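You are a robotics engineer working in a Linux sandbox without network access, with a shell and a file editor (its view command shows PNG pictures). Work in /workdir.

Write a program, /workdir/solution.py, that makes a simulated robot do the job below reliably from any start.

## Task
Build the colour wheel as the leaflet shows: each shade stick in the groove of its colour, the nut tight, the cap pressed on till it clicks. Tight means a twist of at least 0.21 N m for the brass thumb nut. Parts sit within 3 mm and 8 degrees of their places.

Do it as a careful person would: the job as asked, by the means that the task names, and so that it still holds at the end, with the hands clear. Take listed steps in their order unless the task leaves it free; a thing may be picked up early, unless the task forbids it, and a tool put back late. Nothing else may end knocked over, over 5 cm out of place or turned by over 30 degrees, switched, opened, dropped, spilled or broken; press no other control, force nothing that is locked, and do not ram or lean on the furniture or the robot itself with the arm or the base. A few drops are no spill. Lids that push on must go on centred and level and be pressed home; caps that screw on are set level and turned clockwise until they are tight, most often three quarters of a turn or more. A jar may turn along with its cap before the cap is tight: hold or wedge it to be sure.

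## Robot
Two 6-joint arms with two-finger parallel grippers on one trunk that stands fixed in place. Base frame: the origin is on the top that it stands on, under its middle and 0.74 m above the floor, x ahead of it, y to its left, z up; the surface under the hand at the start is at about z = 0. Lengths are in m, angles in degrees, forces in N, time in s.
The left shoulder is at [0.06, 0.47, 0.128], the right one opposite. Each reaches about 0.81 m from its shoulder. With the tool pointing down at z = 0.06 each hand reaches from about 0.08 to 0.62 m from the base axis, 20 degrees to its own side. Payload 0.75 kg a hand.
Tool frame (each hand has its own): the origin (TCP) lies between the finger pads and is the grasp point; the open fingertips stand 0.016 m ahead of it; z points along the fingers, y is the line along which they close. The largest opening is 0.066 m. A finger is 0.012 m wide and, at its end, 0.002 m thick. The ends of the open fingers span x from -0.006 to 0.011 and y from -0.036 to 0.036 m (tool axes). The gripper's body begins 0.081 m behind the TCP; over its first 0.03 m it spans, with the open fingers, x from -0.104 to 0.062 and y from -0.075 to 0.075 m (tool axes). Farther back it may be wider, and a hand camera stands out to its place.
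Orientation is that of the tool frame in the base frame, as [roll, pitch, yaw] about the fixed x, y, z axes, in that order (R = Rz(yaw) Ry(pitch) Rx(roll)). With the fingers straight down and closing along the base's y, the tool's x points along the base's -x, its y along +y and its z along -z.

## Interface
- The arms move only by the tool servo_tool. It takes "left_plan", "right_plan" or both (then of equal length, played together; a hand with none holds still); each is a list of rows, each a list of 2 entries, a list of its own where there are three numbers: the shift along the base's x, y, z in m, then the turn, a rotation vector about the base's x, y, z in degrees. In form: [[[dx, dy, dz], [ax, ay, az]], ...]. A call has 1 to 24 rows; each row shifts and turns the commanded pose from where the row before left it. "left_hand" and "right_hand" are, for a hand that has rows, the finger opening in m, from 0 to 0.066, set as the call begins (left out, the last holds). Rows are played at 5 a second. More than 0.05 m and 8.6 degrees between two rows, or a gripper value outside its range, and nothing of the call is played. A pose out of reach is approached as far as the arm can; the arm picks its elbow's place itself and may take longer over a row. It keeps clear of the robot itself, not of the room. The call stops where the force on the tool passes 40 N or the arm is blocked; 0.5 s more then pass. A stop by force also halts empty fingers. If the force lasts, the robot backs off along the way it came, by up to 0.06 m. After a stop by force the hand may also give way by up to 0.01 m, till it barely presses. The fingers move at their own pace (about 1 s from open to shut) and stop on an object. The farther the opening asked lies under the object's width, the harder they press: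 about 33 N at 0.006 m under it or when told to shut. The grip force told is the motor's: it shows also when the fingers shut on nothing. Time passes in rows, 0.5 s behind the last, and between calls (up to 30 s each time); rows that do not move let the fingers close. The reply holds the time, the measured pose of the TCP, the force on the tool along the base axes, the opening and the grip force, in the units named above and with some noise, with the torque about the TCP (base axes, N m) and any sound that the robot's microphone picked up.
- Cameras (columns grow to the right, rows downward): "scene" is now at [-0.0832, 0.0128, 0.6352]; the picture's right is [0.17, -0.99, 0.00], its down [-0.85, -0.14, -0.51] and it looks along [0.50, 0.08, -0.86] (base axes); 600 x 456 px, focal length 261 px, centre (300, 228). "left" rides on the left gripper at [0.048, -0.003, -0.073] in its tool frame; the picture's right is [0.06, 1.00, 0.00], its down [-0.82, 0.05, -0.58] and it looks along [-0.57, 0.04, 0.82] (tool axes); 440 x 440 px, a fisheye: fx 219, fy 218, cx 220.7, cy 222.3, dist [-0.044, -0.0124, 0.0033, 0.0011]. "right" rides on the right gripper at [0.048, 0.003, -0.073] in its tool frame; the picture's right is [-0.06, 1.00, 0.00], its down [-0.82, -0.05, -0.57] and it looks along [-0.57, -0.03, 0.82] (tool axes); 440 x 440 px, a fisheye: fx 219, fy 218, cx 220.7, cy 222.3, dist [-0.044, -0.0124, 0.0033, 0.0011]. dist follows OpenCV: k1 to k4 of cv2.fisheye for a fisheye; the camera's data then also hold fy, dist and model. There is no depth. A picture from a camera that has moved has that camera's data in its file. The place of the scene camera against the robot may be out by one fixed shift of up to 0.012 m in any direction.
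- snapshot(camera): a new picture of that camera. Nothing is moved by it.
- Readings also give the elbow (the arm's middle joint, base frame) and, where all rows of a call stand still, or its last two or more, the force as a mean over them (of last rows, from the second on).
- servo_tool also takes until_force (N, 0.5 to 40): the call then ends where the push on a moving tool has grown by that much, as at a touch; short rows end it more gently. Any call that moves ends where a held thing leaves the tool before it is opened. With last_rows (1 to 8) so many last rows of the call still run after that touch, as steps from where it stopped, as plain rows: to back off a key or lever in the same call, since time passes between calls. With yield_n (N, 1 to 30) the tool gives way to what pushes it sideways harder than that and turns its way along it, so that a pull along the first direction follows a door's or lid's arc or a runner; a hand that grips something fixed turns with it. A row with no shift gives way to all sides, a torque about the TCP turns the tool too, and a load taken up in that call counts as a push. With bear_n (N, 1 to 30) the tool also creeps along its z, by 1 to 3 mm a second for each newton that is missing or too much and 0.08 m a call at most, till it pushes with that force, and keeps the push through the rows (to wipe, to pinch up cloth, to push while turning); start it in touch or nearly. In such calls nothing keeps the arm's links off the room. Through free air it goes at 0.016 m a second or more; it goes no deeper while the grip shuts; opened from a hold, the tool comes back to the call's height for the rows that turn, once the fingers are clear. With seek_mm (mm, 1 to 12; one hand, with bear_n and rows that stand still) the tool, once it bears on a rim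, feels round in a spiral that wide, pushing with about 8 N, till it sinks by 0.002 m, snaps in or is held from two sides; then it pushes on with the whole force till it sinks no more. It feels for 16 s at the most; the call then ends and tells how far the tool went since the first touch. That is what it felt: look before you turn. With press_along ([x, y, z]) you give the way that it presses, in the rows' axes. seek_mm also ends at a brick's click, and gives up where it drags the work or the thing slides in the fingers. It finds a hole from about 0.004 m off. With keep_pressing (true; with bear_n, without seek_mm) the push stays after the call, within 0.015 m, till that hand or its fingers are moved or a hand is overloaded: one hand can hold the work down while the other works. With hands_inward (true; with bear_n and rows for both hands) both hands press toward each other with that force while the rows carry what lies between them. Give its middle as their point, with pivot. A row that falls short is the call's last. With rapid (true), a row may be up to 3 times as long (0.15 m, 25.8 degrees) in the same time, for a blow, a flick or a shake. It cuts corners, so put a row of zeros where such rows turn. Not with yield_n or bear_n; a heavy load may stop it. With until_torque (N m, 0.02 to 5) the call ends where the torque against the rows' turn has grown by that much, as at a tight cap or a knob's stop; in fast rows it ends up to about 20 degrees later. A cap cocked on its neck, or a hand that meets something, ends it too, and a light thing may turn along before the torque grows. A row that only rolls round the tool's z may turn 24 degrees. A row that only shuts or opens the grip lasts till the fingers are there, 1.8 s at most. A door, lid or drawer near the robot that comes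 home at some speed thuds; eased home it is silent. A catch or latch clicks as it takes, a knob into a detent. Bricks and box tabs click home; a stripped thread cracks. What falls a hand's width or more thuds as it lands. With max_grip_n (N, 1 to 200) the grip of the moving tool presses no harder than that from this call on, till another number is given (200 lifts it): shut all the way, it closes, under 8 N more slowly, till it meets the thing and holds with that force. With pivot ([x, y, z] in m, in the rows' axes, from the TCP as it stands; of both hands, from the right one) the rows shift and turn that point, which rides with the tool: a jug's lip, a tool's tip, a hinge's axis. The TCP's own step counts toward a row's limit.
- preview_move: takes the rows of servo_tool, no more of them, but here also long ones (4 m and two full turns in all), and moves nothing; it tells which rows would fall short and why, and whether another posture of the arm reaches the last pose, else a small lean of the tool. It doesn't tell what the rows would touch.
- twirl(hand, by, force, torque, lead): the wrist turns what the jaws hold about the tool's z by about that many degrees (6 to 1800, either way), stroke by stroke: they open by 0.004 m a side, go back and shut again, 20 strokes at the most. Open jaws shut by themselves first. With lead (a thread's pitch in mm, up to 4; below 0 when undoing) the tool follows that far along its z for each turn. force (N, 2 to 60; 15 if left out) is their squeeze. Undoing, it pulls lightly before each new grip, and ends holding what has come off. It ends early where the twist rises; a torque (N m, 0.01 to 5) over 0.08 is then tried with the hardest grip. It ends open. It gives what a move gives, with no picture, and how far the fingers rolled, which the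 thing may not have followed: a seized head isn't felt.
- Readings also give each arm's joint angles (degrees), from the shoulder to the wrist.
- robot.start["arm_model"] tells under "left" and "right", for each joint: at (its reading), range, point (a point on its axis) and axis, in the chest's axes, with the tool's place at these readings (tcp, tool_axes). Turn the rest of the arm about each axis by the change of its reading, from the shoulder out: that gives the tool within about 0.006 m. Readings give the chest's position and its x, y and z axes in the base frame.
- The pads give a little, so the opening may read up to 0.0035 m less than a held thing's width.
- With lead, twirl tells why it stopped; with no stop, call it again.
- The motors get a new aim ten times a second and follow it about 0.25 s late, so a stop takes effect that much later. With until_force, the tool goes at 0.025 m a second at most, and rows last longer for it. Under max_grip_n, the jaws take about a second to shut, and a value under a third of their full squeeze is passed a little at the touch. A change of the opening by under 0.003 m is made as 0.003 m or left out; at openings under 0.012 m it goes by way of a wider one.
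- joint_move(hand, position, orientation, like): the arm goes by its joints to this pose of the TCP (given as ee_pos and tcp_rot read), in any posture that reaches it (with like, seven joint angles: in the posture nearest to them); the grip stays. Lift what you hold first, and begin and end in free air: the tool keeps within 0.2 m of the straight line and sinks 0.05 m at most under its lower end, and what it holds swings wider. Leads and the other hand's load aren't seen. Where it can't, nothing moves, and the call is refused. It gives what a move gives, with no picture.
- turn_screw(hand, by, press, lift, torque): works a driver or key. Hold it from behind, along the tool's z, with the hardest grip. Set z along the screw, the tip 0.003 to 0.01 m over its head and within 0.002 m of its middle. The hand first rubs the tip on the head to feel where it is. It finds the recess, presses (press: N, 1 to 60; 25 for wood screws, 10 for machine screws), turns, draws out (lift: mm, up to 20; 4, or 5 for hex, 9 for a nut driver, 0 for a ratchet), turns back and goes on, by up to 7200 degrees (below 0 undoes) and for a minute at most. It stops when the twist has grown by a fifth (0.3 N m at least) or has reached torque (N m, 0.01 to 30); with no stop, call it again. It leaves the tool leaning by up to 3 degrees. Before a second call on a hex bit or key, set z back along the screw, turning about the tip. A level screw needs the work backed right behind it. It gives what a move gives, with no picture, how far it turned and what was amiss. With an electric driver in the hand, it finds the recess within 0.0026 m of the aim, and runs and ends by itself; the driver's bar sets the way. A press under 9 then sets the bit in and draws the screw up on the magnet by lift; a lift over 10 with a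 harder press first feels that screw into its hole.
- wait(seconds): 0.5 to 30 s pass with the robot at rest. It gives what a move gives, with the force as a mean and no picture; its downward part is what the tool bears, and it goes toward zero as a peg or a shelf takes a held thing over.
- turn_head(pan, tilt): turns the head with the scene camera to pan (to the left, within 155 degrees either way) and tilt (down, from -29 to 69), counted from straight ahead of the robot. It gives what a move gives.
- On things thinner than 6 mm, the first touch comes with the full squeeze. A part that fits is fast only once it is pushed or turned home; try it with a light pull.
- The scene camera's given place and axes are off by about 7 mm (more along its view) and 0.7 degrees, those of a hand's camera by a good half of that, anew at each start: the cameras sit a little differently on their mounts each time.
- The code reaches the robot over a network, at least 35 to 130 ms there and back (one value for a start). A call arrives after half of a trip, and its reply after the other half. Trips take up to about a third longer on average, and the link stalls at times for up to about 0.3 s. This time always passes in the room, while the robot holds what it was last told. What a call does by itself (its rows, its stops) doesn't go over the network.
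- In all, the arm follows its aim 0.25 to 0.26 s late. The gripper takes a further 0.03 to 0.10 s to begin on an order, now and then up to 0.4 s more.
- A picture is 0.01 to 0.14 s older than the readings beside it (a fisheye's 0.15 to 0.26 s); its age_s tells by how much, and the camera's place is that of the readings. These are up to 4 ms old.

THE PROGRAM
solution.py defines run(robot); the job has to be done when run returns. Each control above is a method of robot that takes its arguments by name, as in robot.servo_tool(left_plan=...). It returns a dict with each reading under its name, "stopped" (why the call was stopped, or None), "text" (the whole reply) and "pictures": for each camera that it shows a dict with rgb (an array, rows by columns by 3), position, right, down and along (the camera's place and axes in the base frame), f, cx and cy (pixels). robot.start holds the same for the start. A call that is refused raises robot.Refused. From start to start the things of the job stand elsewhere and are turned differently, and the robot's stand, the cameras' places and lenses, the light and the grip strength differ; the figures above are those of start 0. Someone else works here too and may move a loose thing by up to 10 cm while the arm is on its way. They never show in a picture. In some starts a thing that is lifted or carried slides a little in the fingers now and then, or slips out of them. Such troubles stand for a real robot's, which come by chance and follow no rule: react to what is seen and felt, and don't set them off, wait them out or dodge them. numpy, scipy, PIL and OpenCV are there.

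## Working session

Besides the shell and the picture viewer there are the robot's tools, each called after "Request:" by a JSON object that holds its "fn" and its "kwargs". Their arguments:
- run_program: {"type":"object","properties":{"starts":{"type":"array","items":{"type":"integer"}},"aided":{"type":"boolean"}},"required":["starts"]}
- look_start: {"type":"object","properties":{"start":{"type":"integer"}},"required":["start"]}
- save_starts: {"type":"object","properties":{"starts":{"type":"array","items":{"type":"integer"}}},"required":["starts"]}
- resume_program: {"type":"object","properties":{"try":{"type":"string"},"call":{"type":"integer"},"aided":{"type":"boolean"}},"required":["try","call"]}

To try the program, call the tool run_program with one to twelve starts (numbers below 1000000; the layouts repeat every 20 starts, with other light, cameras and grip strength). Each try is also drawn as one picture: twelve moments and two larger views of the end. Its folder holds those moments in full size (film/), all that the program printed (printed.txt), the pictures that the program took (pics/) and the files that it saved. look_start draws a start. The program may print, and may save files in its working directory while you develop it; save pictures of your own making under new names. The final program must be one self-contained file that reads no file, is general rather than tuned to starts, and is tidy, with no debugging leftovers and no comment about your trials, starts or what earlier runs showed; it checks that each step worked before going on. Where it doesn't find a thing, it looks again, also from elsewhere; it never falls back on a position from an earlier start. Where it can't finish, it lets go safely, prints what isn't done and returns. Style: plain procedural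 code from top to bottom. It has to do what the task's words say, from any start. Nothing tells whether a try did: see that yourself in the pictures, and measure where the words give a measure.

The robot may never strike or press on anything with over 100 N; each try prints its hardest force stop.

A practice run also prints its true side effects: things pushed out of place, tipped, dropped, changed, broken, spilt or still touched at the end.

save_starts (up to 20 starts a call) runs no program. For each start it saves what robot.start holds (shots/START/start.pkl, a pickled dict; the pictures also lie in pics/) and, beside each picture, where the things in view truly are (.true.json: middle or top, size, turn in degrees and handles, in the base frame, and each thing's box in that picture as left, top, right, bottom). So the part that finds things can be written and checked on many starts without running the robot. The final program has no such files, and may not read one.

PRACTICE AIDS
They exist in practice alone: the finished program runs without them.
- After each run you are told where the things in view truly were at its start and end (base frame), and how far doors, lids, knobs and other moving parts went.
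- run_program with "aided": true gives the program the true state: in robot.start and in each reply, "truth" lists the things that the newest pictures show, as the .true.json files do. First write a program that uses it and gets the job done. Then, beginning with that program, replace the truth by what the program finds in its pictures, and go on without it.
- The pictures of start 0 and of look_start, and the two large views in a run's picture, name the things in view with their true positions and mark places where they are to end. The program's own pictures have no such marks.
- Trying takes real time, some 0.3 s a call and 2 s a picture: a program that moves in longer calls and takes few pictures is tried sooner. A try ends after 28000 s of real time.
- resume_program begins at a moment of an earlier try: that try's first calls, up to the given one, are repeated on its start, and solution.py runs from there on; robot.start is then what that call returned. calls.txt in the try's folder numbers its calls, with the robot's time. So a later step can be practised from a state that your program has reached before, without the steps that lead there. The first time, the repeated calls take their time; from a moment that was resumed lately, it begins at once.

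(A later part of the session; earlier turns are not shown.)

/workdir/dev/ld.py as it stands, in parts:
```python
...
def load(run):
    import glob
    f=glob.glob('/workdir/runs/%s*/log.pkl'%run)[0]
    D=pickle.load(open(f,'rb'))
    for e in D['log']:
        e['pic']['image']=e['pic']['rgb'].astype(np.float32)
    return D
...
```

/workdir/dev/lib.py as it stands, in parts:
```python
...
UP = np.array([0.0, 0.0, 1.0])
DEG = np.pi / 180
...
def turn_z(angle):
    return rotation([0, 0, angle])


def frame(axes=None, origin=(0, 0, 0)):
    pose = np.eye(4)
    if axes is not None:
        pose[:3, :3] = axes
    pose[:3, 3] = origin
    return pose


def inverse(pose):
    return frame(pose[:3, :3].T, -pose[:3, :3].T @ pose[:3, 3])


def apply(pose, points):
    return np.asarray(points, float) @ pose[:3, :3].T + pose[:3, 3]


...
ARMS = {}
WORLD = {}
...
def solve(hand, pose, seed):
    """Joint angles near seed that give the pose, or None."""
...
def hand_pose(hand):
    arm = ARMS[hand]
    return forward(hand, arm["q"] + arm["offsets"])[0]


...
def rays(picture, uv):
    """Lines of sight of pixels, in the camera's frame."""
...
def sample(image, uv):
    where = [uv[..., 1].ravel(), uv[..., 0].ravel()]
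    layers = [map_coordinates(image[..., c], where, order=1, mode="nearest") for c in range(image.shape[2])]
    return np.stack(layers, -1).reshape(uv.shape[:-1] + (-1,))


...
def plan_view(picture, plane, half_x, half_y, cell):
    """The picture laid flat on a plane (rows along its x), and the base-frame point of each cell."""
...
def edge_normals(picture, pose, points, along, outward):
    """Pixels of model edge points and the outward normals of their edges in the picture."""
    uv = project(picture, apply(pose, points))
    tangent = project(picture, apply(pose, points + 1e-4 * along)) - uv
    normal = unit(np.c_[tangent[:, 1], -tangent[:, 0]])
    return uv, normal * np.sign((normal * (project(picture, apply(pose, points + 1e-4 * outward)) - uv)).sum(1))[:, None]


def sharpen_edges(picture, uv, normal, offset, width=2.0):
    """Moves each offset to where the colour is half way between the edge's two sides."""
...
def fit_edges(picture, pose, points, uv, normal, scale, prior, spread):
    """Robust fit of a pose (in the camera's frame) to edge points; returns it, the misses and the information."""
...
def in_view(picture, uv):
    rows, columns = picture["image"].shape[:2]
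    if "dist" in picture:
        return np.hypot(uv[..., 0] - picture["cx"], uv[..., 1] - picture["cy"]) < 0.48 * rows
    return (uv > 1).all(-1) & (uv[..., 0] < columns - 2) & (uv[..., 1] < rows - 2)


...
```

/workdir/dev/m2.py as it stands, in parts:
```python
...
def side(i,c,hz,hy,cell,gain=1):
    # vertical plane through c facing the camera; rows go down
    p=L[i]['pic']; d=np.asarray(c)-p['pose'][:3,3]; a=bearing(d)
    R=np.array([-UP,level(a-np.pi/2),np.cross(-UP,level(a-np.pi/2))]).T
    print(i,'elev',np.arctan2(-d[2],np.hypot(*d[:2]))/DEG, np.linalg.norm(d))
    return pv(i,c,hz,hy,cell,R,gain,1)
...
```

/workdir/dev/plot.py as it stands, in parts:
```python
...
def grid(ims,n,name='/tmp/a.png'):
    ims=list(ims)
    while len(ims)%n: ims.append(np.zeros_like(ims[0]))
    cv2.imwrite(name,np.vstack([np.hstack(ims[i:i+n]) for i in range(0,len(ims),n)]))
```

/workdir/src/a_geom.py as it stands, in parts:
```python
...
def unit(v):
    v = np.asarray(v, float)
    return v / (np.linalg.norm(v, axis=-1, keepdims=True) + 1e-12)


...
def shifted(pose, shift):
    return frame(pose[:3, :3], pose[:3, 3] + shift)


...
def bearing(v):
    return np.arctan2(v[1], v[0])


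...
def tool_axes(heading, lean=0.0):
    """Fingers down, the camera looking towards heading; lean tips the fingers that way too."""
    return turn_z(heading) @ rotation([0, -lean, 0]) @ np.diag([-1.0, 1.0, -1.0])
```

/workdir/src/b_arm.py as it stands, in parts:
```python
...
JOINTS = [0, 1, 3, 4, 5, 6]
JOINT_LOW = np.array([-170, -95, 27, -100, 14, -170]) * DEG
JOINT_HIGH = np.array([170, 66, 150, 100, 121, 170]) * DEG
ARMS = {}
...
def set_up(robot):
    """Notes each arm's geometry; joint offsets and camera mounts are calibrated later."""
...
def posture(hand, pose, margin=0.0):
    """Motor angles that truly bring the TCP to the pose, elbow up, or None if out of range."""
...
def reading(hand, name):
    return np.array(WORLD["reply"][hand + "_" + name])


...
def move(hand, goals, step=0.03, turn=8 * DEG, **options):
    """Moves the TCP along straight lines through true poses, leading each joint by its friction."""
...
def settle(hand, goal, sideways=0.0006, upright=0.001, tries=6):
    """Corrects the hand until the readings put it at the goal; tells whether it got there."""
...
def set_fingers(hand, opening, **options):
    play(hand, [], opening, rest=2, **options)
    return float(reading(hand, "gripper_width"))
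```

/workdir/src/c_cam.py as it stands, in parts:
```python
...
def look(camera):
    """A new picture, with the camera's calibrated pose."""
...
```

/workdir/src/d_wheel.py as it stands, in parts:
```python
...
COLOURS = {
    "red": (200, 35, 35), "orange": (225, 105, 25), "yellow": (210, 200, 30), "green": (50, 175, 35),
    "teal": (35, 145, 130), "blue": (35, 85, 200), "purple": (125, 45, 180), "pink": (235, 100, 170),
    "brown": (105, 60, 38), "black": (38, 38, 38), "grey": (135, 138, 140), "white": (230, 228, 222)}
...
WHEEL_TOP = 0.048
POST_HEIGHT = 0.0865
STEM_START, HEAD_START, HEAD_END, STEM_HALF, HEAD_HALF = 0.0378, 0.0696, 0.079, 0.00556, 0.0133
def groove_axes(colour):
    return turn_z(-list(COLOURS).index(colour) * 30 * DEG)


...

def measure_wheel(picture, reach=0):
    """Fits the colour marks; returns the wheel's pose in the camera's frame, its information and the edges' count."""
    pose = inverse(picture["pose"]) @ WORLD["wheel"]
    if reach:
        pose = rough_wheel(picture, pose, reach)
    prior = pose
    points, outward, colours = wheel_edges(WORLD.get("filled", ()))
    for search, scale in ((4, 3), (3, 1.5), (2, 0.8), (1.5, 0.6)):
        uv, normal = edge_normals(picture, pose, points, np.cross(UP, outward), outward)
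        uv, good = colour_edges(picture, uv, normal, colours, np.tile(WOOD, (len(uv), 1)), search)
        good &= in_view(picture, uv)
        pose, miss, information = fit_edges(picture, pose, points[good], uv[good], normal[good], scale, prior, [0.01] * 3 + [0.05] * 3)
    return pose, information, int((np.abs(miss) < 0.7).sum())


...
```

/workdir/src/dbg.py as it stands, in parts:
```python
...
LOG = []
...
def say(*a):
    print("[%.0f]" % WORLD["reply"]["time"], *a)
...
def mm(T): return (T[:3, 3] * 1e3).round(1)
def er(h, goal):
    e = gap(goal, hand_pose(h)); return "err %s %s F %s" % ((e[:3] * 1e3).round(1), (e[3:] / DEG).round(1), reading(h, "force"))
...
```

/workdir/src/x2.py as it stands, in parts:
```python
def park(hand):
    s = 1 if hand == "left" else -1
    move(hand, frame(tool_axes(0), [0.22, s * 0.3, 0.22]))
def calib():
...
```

View /tmp/a.png

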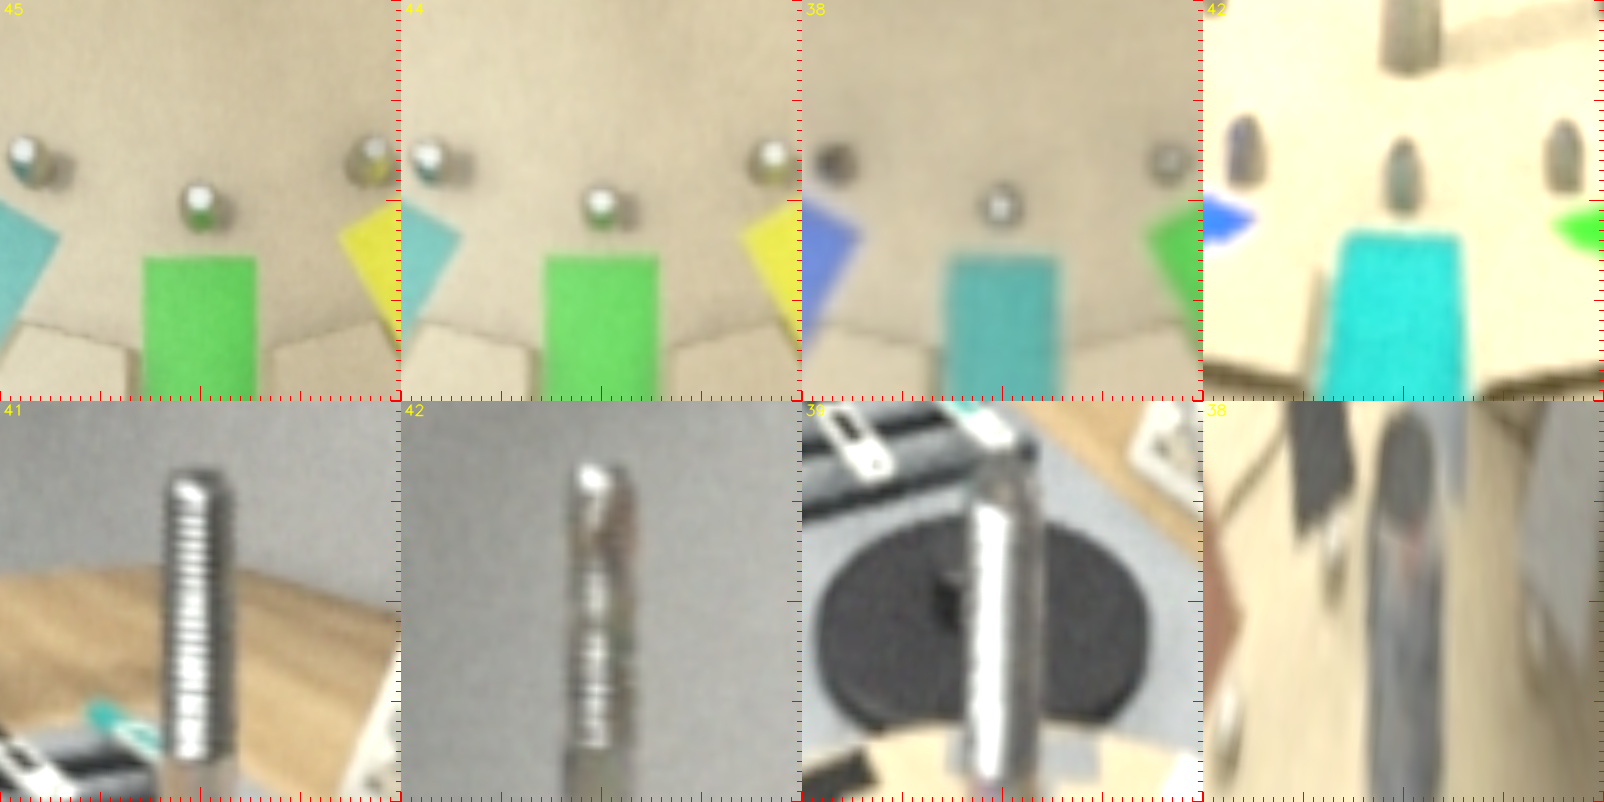

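```bash
cd /workdir; cat > dev/m3.py <<'EOF'
from dev.m2 import *
def hit(i,uv,z):
    p=L[i]['pic']; d=p['pose'][:3,:3]@rays(p,np.array(uv,float)); o=p['pose'][:3,3]; return o+d*(z-o[2])/d[2]
def tri(*a):
    A=np.zeros((3,3));b=np.zeros(3)
    for i,uv in a:
        p=L[i]['pic']; d=p['pose'][:3,:3]@rays(p,np.array(uv,float)); o=p['pose'][:3,3]; M=np.eye(3)-np.outer(d,d); A+=M;b+=M@o
    return np.linalg.solve(A,b)
nut=tri((34,(242,105)),(35,(237,173)),(36,(237,202)),(40,(348,115)),(41,(366,122)),(42,(387,102)),(44,(58,114)));print('nut top',nut*1e3)
hub=tri((47,(205,186)),(48,(209,218)),(49,(214,209)));print('hub',hub*1e3)
sl=tri((31,(230,207)),(32,(231,215)),(29,(216,342)),(40,(37,191)));print('sleeve',sl*1e3)
cap=tri((50,(201,175)),(51,(206,203)),(52,(210,198)),(48,(68,73)),(47,(92,73)));print('cap',cap*1e3)
ims=[pv(35,nut,0.02,0.02,0.0001,None,2,1),pv(40,nut,0.02,0.02,0.0001,None,1,1),side(36,nut-[0,0,.006],0.02,0.02,0.0001,2),side(45,nut-[0,0,.006],0.02,0.02,0.0001,1),
 pv(48,hub,0.02,0.02,0.0001,None,3.5,1),side(49,hub-[0,0,.01],0.02,0.02,0.0001,3.5),pv(31,sl,0.02,0.02,0.0001,None,1.3,1),pv(29,[.316,-.136,.018],0.02,0.02,0.0001,None,1.8,1),
 pv(28,[.316,-.136,.018],0.02,0.02,0.0001,None,1.6,1),side(52,cap,0.02,0.02,0.0001,1.5),side(35,cap,0.02,0.02,0.0001,1.5),pv(50,cap,0.02,0.02,0.0001,None,1.5,1)]
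grid(ims,4)
EOF
python -m dev.m3
```

```text
nut top [185.74 -42.29  24.05]
hub [393.71 146.06  29.39]
sleeve [ 446.31 -152.91   40.34]
cap [257.87 146.39  17.02]
36 elev 32.685134075914625 0.12149575752939269
45 elev 43.29572673485069 0.18093543218759844
49 elev 32.20247856307322 0.1531040917367938
52 elev 31.54358704956539 0.14338325527458468
35 elev 24.089838858633502 0.2677491988437333
```

View /tmp/a.png

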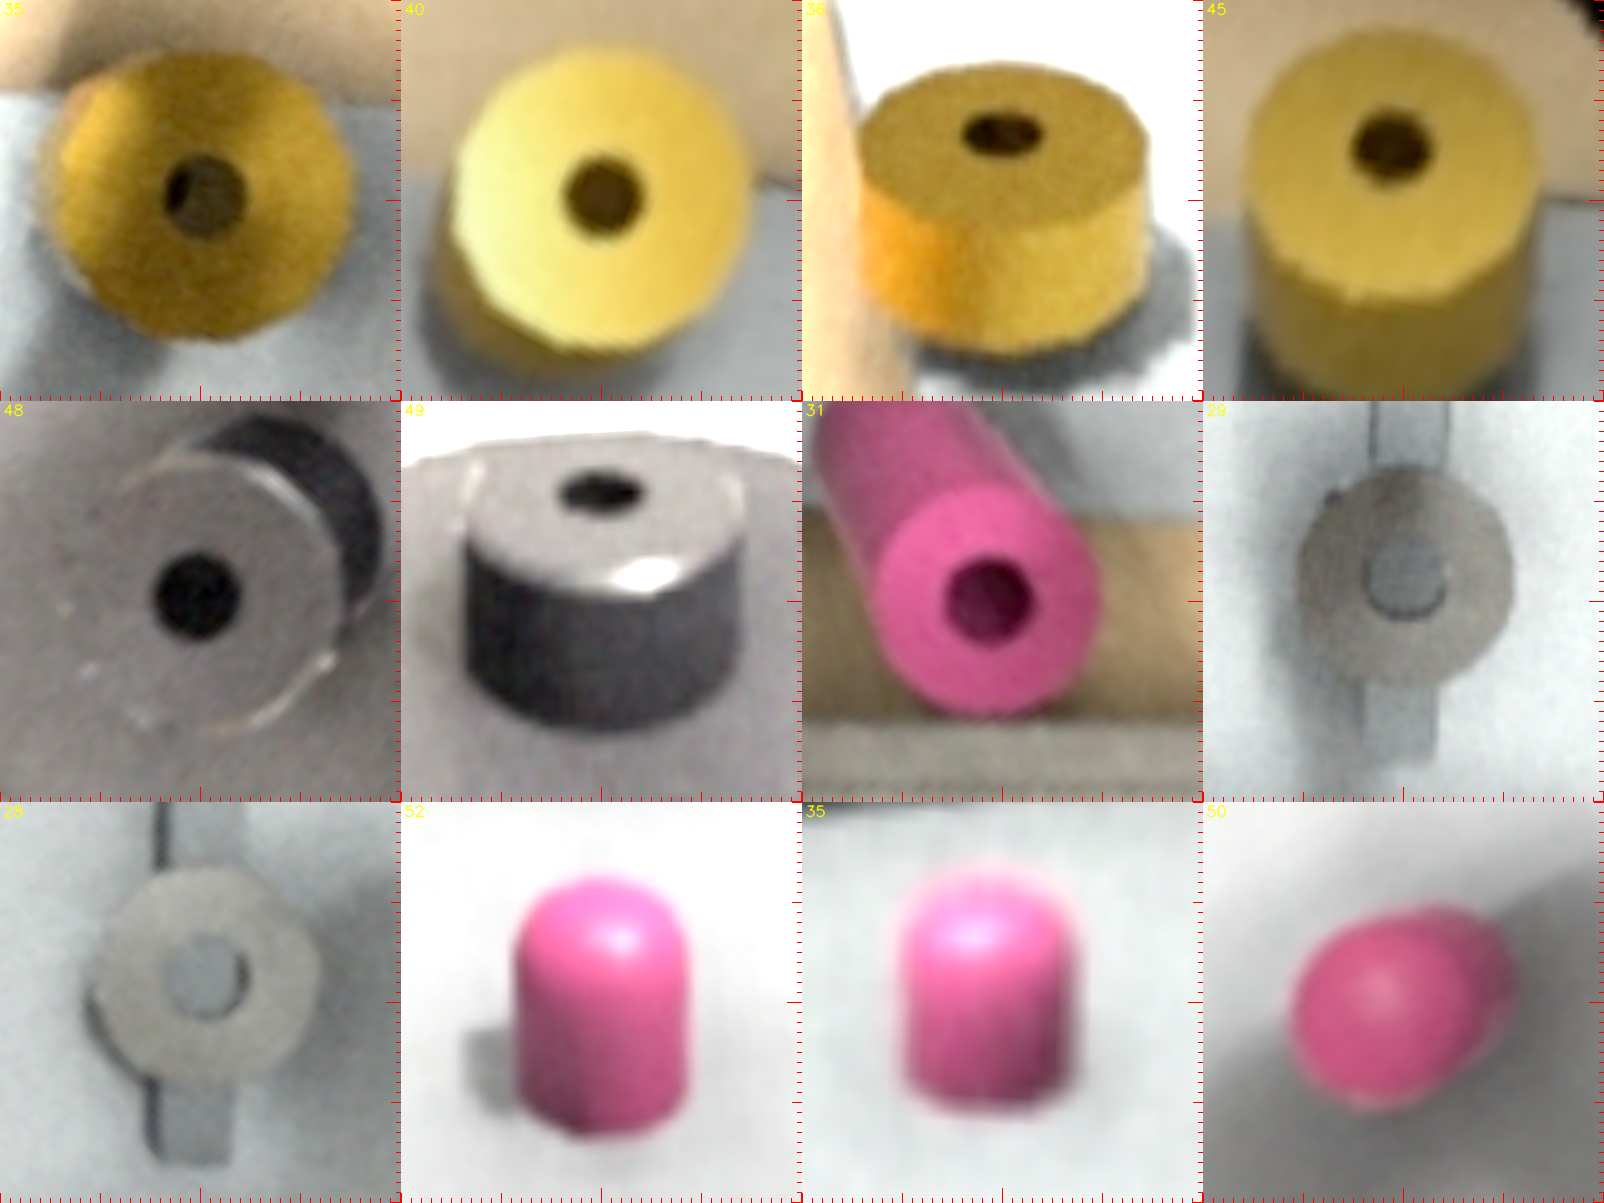

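```bash
cd /workdir; cat > dev/m4.py <<'EOF'
from dev.ld import *
from dev.lib import *
import dev.lib as lib
D=load('007');L=D['log']
ims=[]
for e in L:
    if e['tag']=='body' and e['camera']=='left':
        ARMS.update(pickle.loads(e['arms'])); T=hand_pose('right'); p=e['pic']
        d=apply(inverse(T),p['pose'][:3,3])
        k=len(ims)
        if k==3: break
        R=np.array([[0,0,1],[1,0,0],[0,1,0]]).T if abs(d[1])>abs(d[0]) else np.array([[0,0,1],[0,1,0],[-1,0,0]]).T
        cell=0.0004
        f,_=plan_view(p,T@frame(R,[0,0,-0.08]),0.11,0.13,cell)
        im=bgr(255*np.clip(f/160,0,1)**0.7,1,str((d*1e3).round()))
        for a in range(-200,200,20):
            x=int(round((0.13+a*1e-3)/cell)); y=int(round((0.19+a*1e-3)/cell))
            for b in range(-200,200,20):
                cv2.circle(im,(x,int(round((0.19+b*1e-3)/cell))),1,(0,0,255),-1)
            cv2.putText(im,str(a),(x-12,545),0,0.4,(0,0,255)); cv2.putText(im,str(a),(2,y+4),0,0.4,(0,0,255))
        ims.append(im)
grid(ims,3)
EOF
python -m dev.m4
```

```text
(no output)
```

View /tmp/a.png

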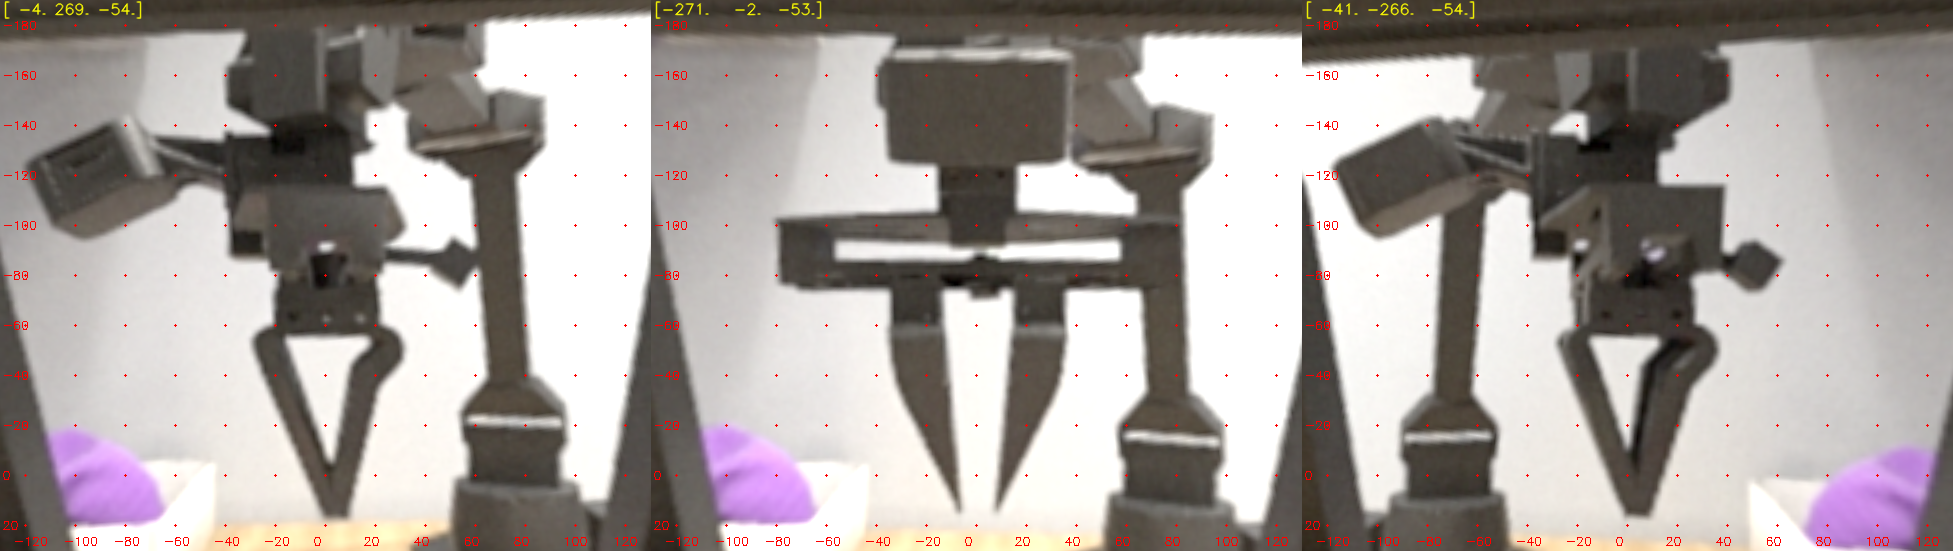

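```bash
cd /workdir; cat > src/e_stick.py <<'EOF'


# ---------------------------------------------------------------- seeing sticks

# A stick's frame lies in the middle of its hole on the labelled face, x towards the nail.
STICK_THICK, STICK_HALF, LABEL_HALF, HOLE = 0.002, 0.00565, 0.0039, 0.0025
STICK_BACK, LABEL_START, LABEL_END, BODY_END, NAIL_END = -0.007, 0.0173, 0.0434, 0.049, 0.073


def stick_edges(labelled):
    """Points on the outlines of a stick's white body and their normals, which lead off the white."""
    edge = []
    for side in (1, -1):
        edge += [(x, side * STICK_HALF, 0, side) for x in np.arange(0, 0.047, 0.003)]
        for x, y, _ in map(level, side * np.arange(10, 180, 22.5) * DEG):
            edge += [(HOLE * x, HOLE * y, -x, -y)]
            edge += [(STICK_BACK + STICK_HALF * (1 + x), STICK_HALF * y, x, y)] if x < 0 else []
        if labelled:
            edge += [(x, side * LABEL_HALF, 0, -side) for x in np.arange(0.0195, 0.042, 0.003)]
            edge += [(x, side * y, way, 0) for x, way in ((LABEL_START, 1), (LABEL_END, -1)) for y in (0.0005, 0.0015, 0.0025)]
    edge = np.array(edge)
    return np.c_[edge[:, :2], np.zeros(len(edge))], np.c_[edge[:, 2:], np.zeros(len(edge))]


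def fading_edges(picture, uv, normal, reach):
    """Looks along each normal for the step from white to anything else."""
    offsets = np.arange(-reach - 1, reach + 1.01, 0.5)
    run = np.log(sample(picture["image"], uv[:, None] + offsets[None, :, None] * normal[:, None]).min(2) + 15)
    drop = run[:, :-4] - run[:, 4:]
    best = np.argmax(np.minimum(drop, 0.25 + 0.2 * drop) * np.exp(-0.25 * (offsets[2:-2] / reach) ** 2), 1)
    return sharpen_edges(picture, uv, normal, offsets[2:-2][best], 1.6), drop[np.arange(len(uv)), best] > 0.07


def fit_stick(picture, colour, pose, spread, prior=None):
    """Fits a stick's outlines; returns its pose and the share of the outlines that was found."""
    camera = picture["pose"]
    pose, prior = inverse(camera) @ pose, inverse(camera) @ (pose if prior is None else prior)
    points, outward = stick_edges(colour != "white")
    for search, scale in ((3, 2), (2, 1.2), (1.5, 0.6), (1.5, 0.4)):
        uv, normal = edge_normals(picture, pose, points, np.cross(UP, outward), outward)
        uv, good = fading_edges(picture, uv, normal, search)
        good &= in_view(picture, uv)
        pose, miss, _ = fit_edges(picture, pose, points[good], uv[good], normal[good], scale, prior, spread)
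    if "dbg" in WORLD: WORLD["dbg"] = (points[good], outward[good], miss, uv[good])
    return camera @ pose, (np.abs(miss) < 0.7).sum() / len(points)
EOF
cat src/a_geom.py src/b_arm.py src/c_cam.py src/d_wheel.py src/e_stick.py > dev/lib.py
cat > dev/m5.py <<'EOF'
from dev.m1 import *
WORLD['dbg']=1
S={'green':(.247,-.224,-91),'blue':(.291,-.225,-91),'white':(.303,.254,89),'black':(.391,.252,89),'red':(.347,.253,89),'grey':(.335,-.226,-91),'purple':(.259,.255,89)}
acc=[]
for i,c in ((20,'green'),(20,'blue'),(20,'grey'),(21,'green'),(21,'blue'),(22,'green'),(22,'blue'),(23,'green'),(26,'green'),(54,'white'),(54,'red'),(54,'purple'),(55,'black'),(55,'red')):
    x,y,a=S[c]; T=frame(turn_z(a*DEG),[x,y,0.019])@frame(None,[-0.033,0,0])
    p=L[i]['pic']
    best=max((fit_stick(p,c,T@frame(None,[dx,dy,0]),[.004,.004,.004,.02,.03,.05])+(dx,dy) for dx in (-.002,0,.002) for dy in (-.002,0,.002)),key=lambda t:t[1])
    T,s=fit_stick(p,c,best[0],[.004,.004,.004,.02,.03,.05],T)
    pts,out,miss,uv=WORLD['dbg']
    print(i,c,T[:3,3]*1e3,Rotation.from_matrix(T[:3,:3]).as_euler('xyz',True),'%.2f rms %.2f'%(s,np.std(miss)))
    if i in (21,22,23,54,55) and c in('green','black','white'):
        d=np.linalg.norm(apply(T,pts)-p['pose'][:3,3],axis=1); acc.append(np.c_[pts[:,:2]*1e3,out[:,:2],-miss*d/219*1e3])
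A=np.vstack(acc)
def rep(n,m): print(n,'%.2f +- %.2f'%(np.median(A[m,4]),A[m,4].std()),m.sum())
rep('body side',(abs(abs(A[:,1])-5.65)<.01));rep('label side',(abs(abs(A[:,1])-3.9)<.01)&(A[:,0]>15));rep('label start',abs(A[:,0]-17.3)<.01);rep('label end',abs(A[:,0]-43.4)<.01)
rep('hole-',(np.hypot(A[:,0],A[:,1])<2.6)&(A[:,0]<-1));rep('hole+',(np.hypot(A[:,0],A[:,1])<2.6)&(A[:,0]>1));rep('hole y',(np.hypot(A[:,0],A[:,1])<2.6)&(abs(A[:,0])<1))
for x in np.unique(A[A[:,0]<-2.6,0]): rep('end %.1f'%x,A[:,0]==x)
EOF
python -m dev.m5
```

```text
20 green [ 245.81 -190.31   20.1 ] [ -0.34   0.28 -91.73] 0.98 rms 0.30
20 blue [ 290.16 -191.93   19.33] [  0.03   0.93 -91.95] 1.00 rms 0.22
20 grey [ 334.45 -193.37   19.76] [  0.27   0.44 -91.75] 0.99 rms 0.24
21 green [ 245.92 -190.01   20.11] [  0.02   0.06 -92.02] 1.00 rms 0.14
21 blue [ 290.4  -191.46   19.89] [  0.74   0.54 -91.75] 1.00 rms 0.18
22 green [ 245.97 -189.9    19.99] [ -0.03  -0.27 -92.01] 1.00 rms 0.16
22 blue [ 290.43 -191.4    19.97] [  0.31   0.16 -91.83] 1.00 rms 0.14
23 green [ 246.38 -190.05   19.95] [  0.01   0.36 -92.06] 1.00 rms 0.19
26 green [ 245.42 -188.42   20.34] [ -0.09  -1.06 -91.79] 0.98 rms 0.17
54 white [302.61 220.44  21.29] [ 0.01 -0.14 87.97] 1.00 rms 0.13
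54 red [346.87 218.88  20.25] [-0.69  0.92 87.67] 1.00 rms 0.16
54 purple [258.25 221.71  20.79] [ 0.75  0.73 88.21] 1.00 rms 0.21
55 black [390.41 217.46  20.22] [-0.05  0.84 88.03] 1.00 rms 0.16
55 red [346.01 218.9   20.6 ] [ 0.72  0.95 88.19] 1.00 rms 0.20
body side 0.04 +- 0.07 160
label side 0.01 +- 0.06 64
label start -0.00 +- 0.04 24
label end 0.04 +- 0.05 24
hole- -0.07 +- 0.06 30
hole+ -0.11 +- 0.04 30
hole y -0.07 +- 0.03 20
end -6.9 -0.00 +- 0.05 10
end -6.0 -0.01 +- 0.03 10
end -4.4 -0.03 +- 0.03 10
```

```bash
cd /workdir; python - <<'EOF'
import re
s=open('src/d_wheel.py').read()
s=s.replace('def measure_wheel(picture, reach=0):','def measure_wheel(picture, reach=0, spread=(0.01, 0.05)):').replace('[0.01] * 3 + [0.05] * 3)','np.repeat(spread, 3))')
s=s.replace('POST_HEIGHT = 0.0865','POST_HEIGHT, PIN_HEIGHT, PIN_CIRCLE = 0.088, 0.006, 0.0329')
open('src/d_wheel.py','w').write(s)
s=open('src/b_arm.py').read()
s=s.replace('[-170, -95, 27, -100, 14, -170]','[-170, -95, 25, -100, 14, -172]').replace('[170, 66, 150, 100, 121, 170]','[170, 66, 150, 100, 121, 172]')
open('src/b_arm.py','w').write(s)
s=open('src/e_stick.py').read()
s=s.replace('0.002, 0.00565, 0.0039, 0.0025','0.0025, 0.00568, 0.0039, 0.00257')
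open('src/e_stick.py','w').write(s)
EOF
sed -n '1,15p' src/x2.py > src/xc.py
cat >> src/dbg.py <<'EOF'
def eul(T): return Rotation.from_matrix(T[:3, :3]).as_euler("xyz", True).round(1)
def ps(T): return "%s %s" % (mm(T), eul(T))
MOVES = []
_play = play
def play(hand, aims, opening=None, rest=0, **o):
    q0 = ARMS[hand]["q"].copy(); a0 = ARMS[hand]["aim"].copy(); t0 = WORLD["reply"]["time"]
    r = _play(hand, aims, opening, rest, **o)
    MOVES.append(dict(hand=hand, q0=q0, a0=a0, aims=aims, q1=ARMS[hand]["q"].copy(), goal=WORLD.pop("goal_q", None), tag=WORLD.get("tag"), t0=t0, t1=r["time"], o=o, rest=rest, sag=ARMS[hand]["sag"].copy(), force=reading(hand, "force")))
    return r
_line = line
def line(*a, **k):
    p = _line(*a, **k); WORLD["goal_q"] = p[-1]; return p
def save():
    pickle.dump(dict(log=LOG, views=WORLD["views"], arms=ARMS, wheel=WORLD.get("wheel"), moves=MOVES, world={k: v for k, v in WORLD.items() if k not in ("robot", "reply")}), open("log.pkl", "wb"))
EOF
cat > src/x3.py <<'EOF'
def sett(h, g, **k):
    n = len(MOVES); ok = settle(h, g, **k); say("  settle", ok, len(MOVES) - n, er(h, g))
def seat(colour):
    return WORLD["wheel"] @ frame(groove_axes(colour)) @ frame(None, [PIN_CIRCLE, 0, STICK_THICK])
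def one(colour, T, force):
    h = "left" if T[1, 3] > 0 else "right"
    for lean in (0, 7, 14, None):
        if lean is None: say(colour, "unreachable"); return
        R = tool_axes(0, lean * DEG)
        grasp = frame(R, np.array([0.062, 0, -0.001]) - R @ [0.003, 0, 0.0095])
        if all(posture(h, shifted(S @ grasp, UP * z), 2 * DEG) is not None for S in (T, seat(colour)) for z in (0, 0.02)): break
    say(colour, h, lean); WORLD["tag"] = colour + " pick"
    move(h, [shifted(hand_pose(h), UP * (0.1 - hand_pose(h)[2, 3])), shifted(T @ grasp, UP * 0.07), shifted(T @ grasp, UP * 0.018)], opening=0.03, rest=1)
    p = look(h)
    T, s = max((fit_stick(p, colour, T @ frame(None, [dx, dy, 0]), [.004, .004, .004, .02, .03, .05]) for dx in (-.002, 0, .002) for dy in (-.002, 0, .002)), key=lambda t: t[1])
    say("  seen", ps(T), s)
    T = frame(turn_z(bearing(T[:3, 0])), T[:3, 3])
    move(h, T @ grasp); sett(h, T @ grasp)
    T, s = fit_stick(look(h), colour, T, [.004, .004, .004, .02, .03, .05]); say("  before", ps(inverse(hand_pose(h)) @ T), s)
    w = set_fingers(h, 0.0, max_grip_n=force); play(h, [], rest=2)
    T, s = fit_stick(look(h), colour, T, [.004, .004, .004, .02, .03, .05]); held = inverse(hand_pose(h)) @ T
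    say("  closed", ps(held), s, w, reading(h, "gripper_width"), reading(h, "grip_force"))
    move(h, shifted(hand_pose(h), UP * 0.015), step=0.005, rest=1)
    T, s = fit_stick(look(h), colour, hand_pose(h) @ held, [.004, .002, .004, .02, .06, .03]); held = inverse(hand_pose(h)) @ T; say("  lifted", ps(held), s)
    WORLD["tag"] = colour + " place"
    g = shifted(seat(colour) @ inverse(held), UP * 0.018)
    move(h, [shifted(hand_pose(h), UP * 0.14), shifted(g, UP * 0.1 * (lean == 0) + UP * 0.03 * (lean != 0)), g], rest=1)
    WORLD["filled"] = WORLD.get("filled", ()) + (colour,)
    for z in (0.0085, 0.0005):
        p = look(h)
        T, s = fit_stick(p, colour, hand_pose(h) @ held, [.004, .002, .004, .02, .06, .03]); held = inverse(hand_pose(h)) @ T
        W, _, n = measure_wheel(p, 0, (0.002, 0.008)); W = p["pose"] @ W
        say("  hover", ps(held), s, "wheel", ps(inverse(WORLD["wheel"]) @ W), n)
        S = W @ inverse(WORLD["wheel"]) @ seat(colour)
        say("  in seat", ps(inverse(S) @ T))
        g = shifted(S @ inverse(held), UP * z)
        move(h, g, step=0.005)
        if z > 0.002: sett(h, g)
    say("  down", er(h, g))
    p = look(h); T, s = fit_stick(p, colour, hand_pose(h) @ held, [.004, .002, .004, .02, .06, .03]); say("  in seat", ps(inverse(S) @ T), s, "held", ps(inverse(hand_pose(h)) @ T))
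    set_fingers(h, 0.028)
    move(h, shifted(hand_pose(h), UP * 0.015), rest=1)
    p = look(h); T, s = fit_stick(p, colour, S, [.003, .003, .003, .03, .06, .05]); W = p["pose"] @ measure_wheel(p, 0, (0.002, 0.008))[0]
    say("  PLACED", ps(inverse(W @ inverse(WORLD["wheel"]) @ seat(colour)) @ T), s)
    away = unit((hand_pose(h)[:3, 3] - WORLD["wheel"][:3, 3]) * [1, 1, 0])
    move(h, shifted(hand_pose(h), UP * 0.09)) if posture(h, shifted(hand_pose(h), UP * 0.09)) is not None else move(h, frame(tool_axes(bearing(away)), hand_pose(h)[:3, 3] + UP * 0.09 - 0.03 * away))
    park(h)
def run(robot):
    set_up(robot)
    things = {t["name"]: t for t in (robot.start["truth"]["things"] if isinstance(robot.start["truth"], dict) else robot.start["truth"])}
    try:
        calib()
        for k, colour in enumerate(COLOURS):
            t = things[colour + " shade stick"]
            T = frame(turn_z(t["yaw"] * DEG), np.r_[t["centre"][:2], 0.02]) @ frame(None, [-0.033, 0, 0])
            try: one(colour, T, (8, 15, 200)[k % 3])
            except Trouble: traceback.print_exc()
    except Exception:
        traceback.print_exc()
    save()
EOF
cat src/a_geom.py src/b_arm.py src/c_cam.py src/d_wheel.py src/e_stick.py src/dbg.py src/xc.py src/x3.py > solution.py; python -c "import solution"; cat src/xc.py | tail -3
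```

```text
            move(hand, g, rest=1)
            ok = add_view(hand); t = time.time(); e = er(hand, g); fit = calibrate()
        say(hand, ok, e, "cost %.1f" % fit.cost, ARMS[hand]["offsets"] / DEG, mm(ARMS[hand]["mount"]), mm(WORLD["wheel"]), round(time.time() - t, 1))
```

Request:
{"fn": "run_program", "kwargs": {"starts": [0], "aided": true}}

```text
start 0: the program ran to its end; ended at 381 s after 322 calls; force stops 23, the hardest at 62 N; side effects: cw base is still touched; picture: runs/009_start0/film.png
truly, at the start (base frame, m): wheel stand middle [0.319, 0.002, 0.071], turned -91.0 degrees; red shade stick middle [0.347, 0.253, 0.019], turned 89.0 degrees; orange shade stick middle [0.379, -0.227, 0.019], turned -91.0 degrees; yellow shade stick middle [0.215, 0.256, 0.019], turned 89.0 degrees; green shade stick middle [0.247, -0.224, 0.019], turned -91.0 degrees; teal shade stick middle [0.435, 0.251, 0.019], turned 89.0 degrees; blue shade stick middle [0.291, -0.225, 0.019], turned -91.0 degrees; purple shade stick middle [0.259, 0.255, 0.019], turned 89.0 degrees; pink shade stick middle [0.423, -0.228, 0.019], turned -91.0 degrees; brown shade stick middle [0.203, -0.223, 0.019], turned -91.0 degrees; black shade stick middle [0.391, 0.252, 0.019], turned 89.0 degrees; grey shade stick middle [0.335, -0.226, 0.019], turned -91.0 degrees; white shade stick middle [0.303, 0.254, 0.019], turned 89.0 degrees; black wheel cover middle [0.393, 0.147, 0.019], turned -91.0 degrees; pink grip sleeve middle [0.446, -0.154, 0.026], turned 139.0 degrees; wide washer middle [0.316, -0.136, 0.017], turned -91.0 degrees
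truly, at the end (base frame, m): wheel stand middle [0.319, 0.008, 0.071], turned -91.0 degrees; red shade stick middle [0.388, 0.257, 0.019], turned 84.0 degrees; yellow shade stick middle [0.205, 0.281, 0.01], turned 39.0 degrees; green shade stick middle [0.34, -0.086, 0.01], turned -133.0 degrees; teal shade stick middle [0.284, -0.049, 0.048], turned -121.0 degrees; blue shade stick middle [0.342, -0.196, 0.026], turned 139.0 degrees; purple shade stick middle [0.263, 0.263, 0.019], turned 90.0 degrees; brown shade stick middle [0.288, 0.056, 0.052], turned 121.0 degrees; black shade stick middle [0.412, 0.131, 0.017], turned -160.0 degrees; grey shade stick middle [0.335, -0.219, 0.019], turned -92.0 degrees; white shade stick middle [0.331, 0.253, 0.019], turned 27.0 degrees; black wheel cover middle [0.396, 0.153, 0.019], turned -92.0 degrees; pink grip sleeve middle [0.447, -0.149, 0.026], turned 139.0 degrees; wide washer middle [0.316, -0.129, 0.017], turned -91.0 degrees; brass thumb nut middle [0.189, -0.036, 0.016], turned -47.0 degrees; pink end cap middle [0.261, 0.154, 0.017], turned -25.0 degrees
6  1.7 -0.3]
[345]   in seat [ 27.  -17.3  77.5] [-2.   1.2  3.8] 0.10714285714285714 held [58.4  2.   9.6] [-179.9    1.7  178.6]
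   ! 346.4 None ['stops so far: 25, the hardest at 62 N']
   ! 347.5 None ['stops so far: 25, the hardest at 62 N']
[348]   PLACED [2.7 0.5 0.8] [ 0.2 -0.1 -0.3] 0.15476190476190477
   ! 349.1 None ['stops so far: 25, the hardest at 62 N']
   ! 352.3 None ['stops so far: 25, the hardest at 62 N']
[352] grey unreachable
[352] white left 0
   ! 356.8 None ['stops so far: 25, the hardest at 62 N']
[357]   seen [302.7 221.9  19.9] [-0.   0.  89.4] 0.10714285714285714
   ! 357.8 None ['stops so far: 25, the hardest at 62 N']
   ! 358.7 None ['stops so far: 25, the hardest at 62 N']
[359]   settle True 1 err [ 0.4 -0.3  0.7] [ 0.   0.1 -0. ] F [-6.5  4.5  2.1]
[359]   before [64.8  0.1  4.4] [-179.9    0.2  179.7] 0.10714285714285714
   ! 360.2 None ['stops so far: 25, the hardest at 62 N']
   ! 361.3 None ['stops so far: 25, the hardest at 62 N']
[361]   closed [63.2  1.4  3.4] [-179.8    0.4  179.1] 0.14285714285714285 0.0 0.0 25.6
   ! 363.1 None ['stops so far: 25, the hardest at 62 N']
[363]   lifted [63.2  0.4  3. ] [-179.8    0.5  179.1] 0.03571428571428571
   ! 367.9 None ['stops so far: 25, the hardest at 62 N']
[368]   hover [63.2 -0.4  5.6] [-179.8   -0.8  176.5] 0.08928571428571429 wheel [ 0.1  6.5 -0.1] [ 0.5 -0.3  0.5] 85
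[368]   in seat [-7.9 -7.9  7.7] [-1.3  3.1  1.2]
   ! 369.3 None ['stops so far: 25, the hardest at 62 N']
   ! 370.2 None ['stops so far: 25, the hardest at 62 N']
   ! 371.0 None ['stops so far: 25, the hardest at 62 N']
   ! 371.9 None ['stops so far: 25, the hardest at 62 N']
   ! 372.7 None ['stops so far: 25, the hardest at 62 N']
[373]   settle True 4 err [0.2 0.2 0.9] [-0.2  0.2 -0.1] F [-4.1  4.8  0.8]
[373]   hover [63.   0.1 11.9] [-179.8   -2.   176.7] 0.4642857142857143 wheel [-0.1 -0.9 -0.3] [-0.   0.  -0.1] 3
[373]   in seat [3.6 7.1 1.2] [0.3 0.4 0.5]
   ! 373.9 None ['stops so far: 25, the hardest at 62 N']
[374]   down err [-1.1  0.9 -2.2] [ 0.  -0.1 -0.1] F [-13.1  16.   -2.9]
[374]   in seat [ 0.6 -1.9  4.3] [-0.   0.3  1.1] 0.08928571428571429 held [62.9 -0.3 10. ] [-179.7   -2.3  175.7]
   ! 375.5 None ['stops so far: 25, the hardest at 62 N']
   ! 376.6 None ['stops so far: 25, the hardest at 62 N']
[377]   PLACED [-3.9 -7.7  0.2] [0.2 0.1 1.2] 0.05357142857142857
   ! 378.2 None ['stops so far: 25, the hardest at 62 N']
   ! 381.1 None ['stops so far: 25, the hardest at 62 N']
```

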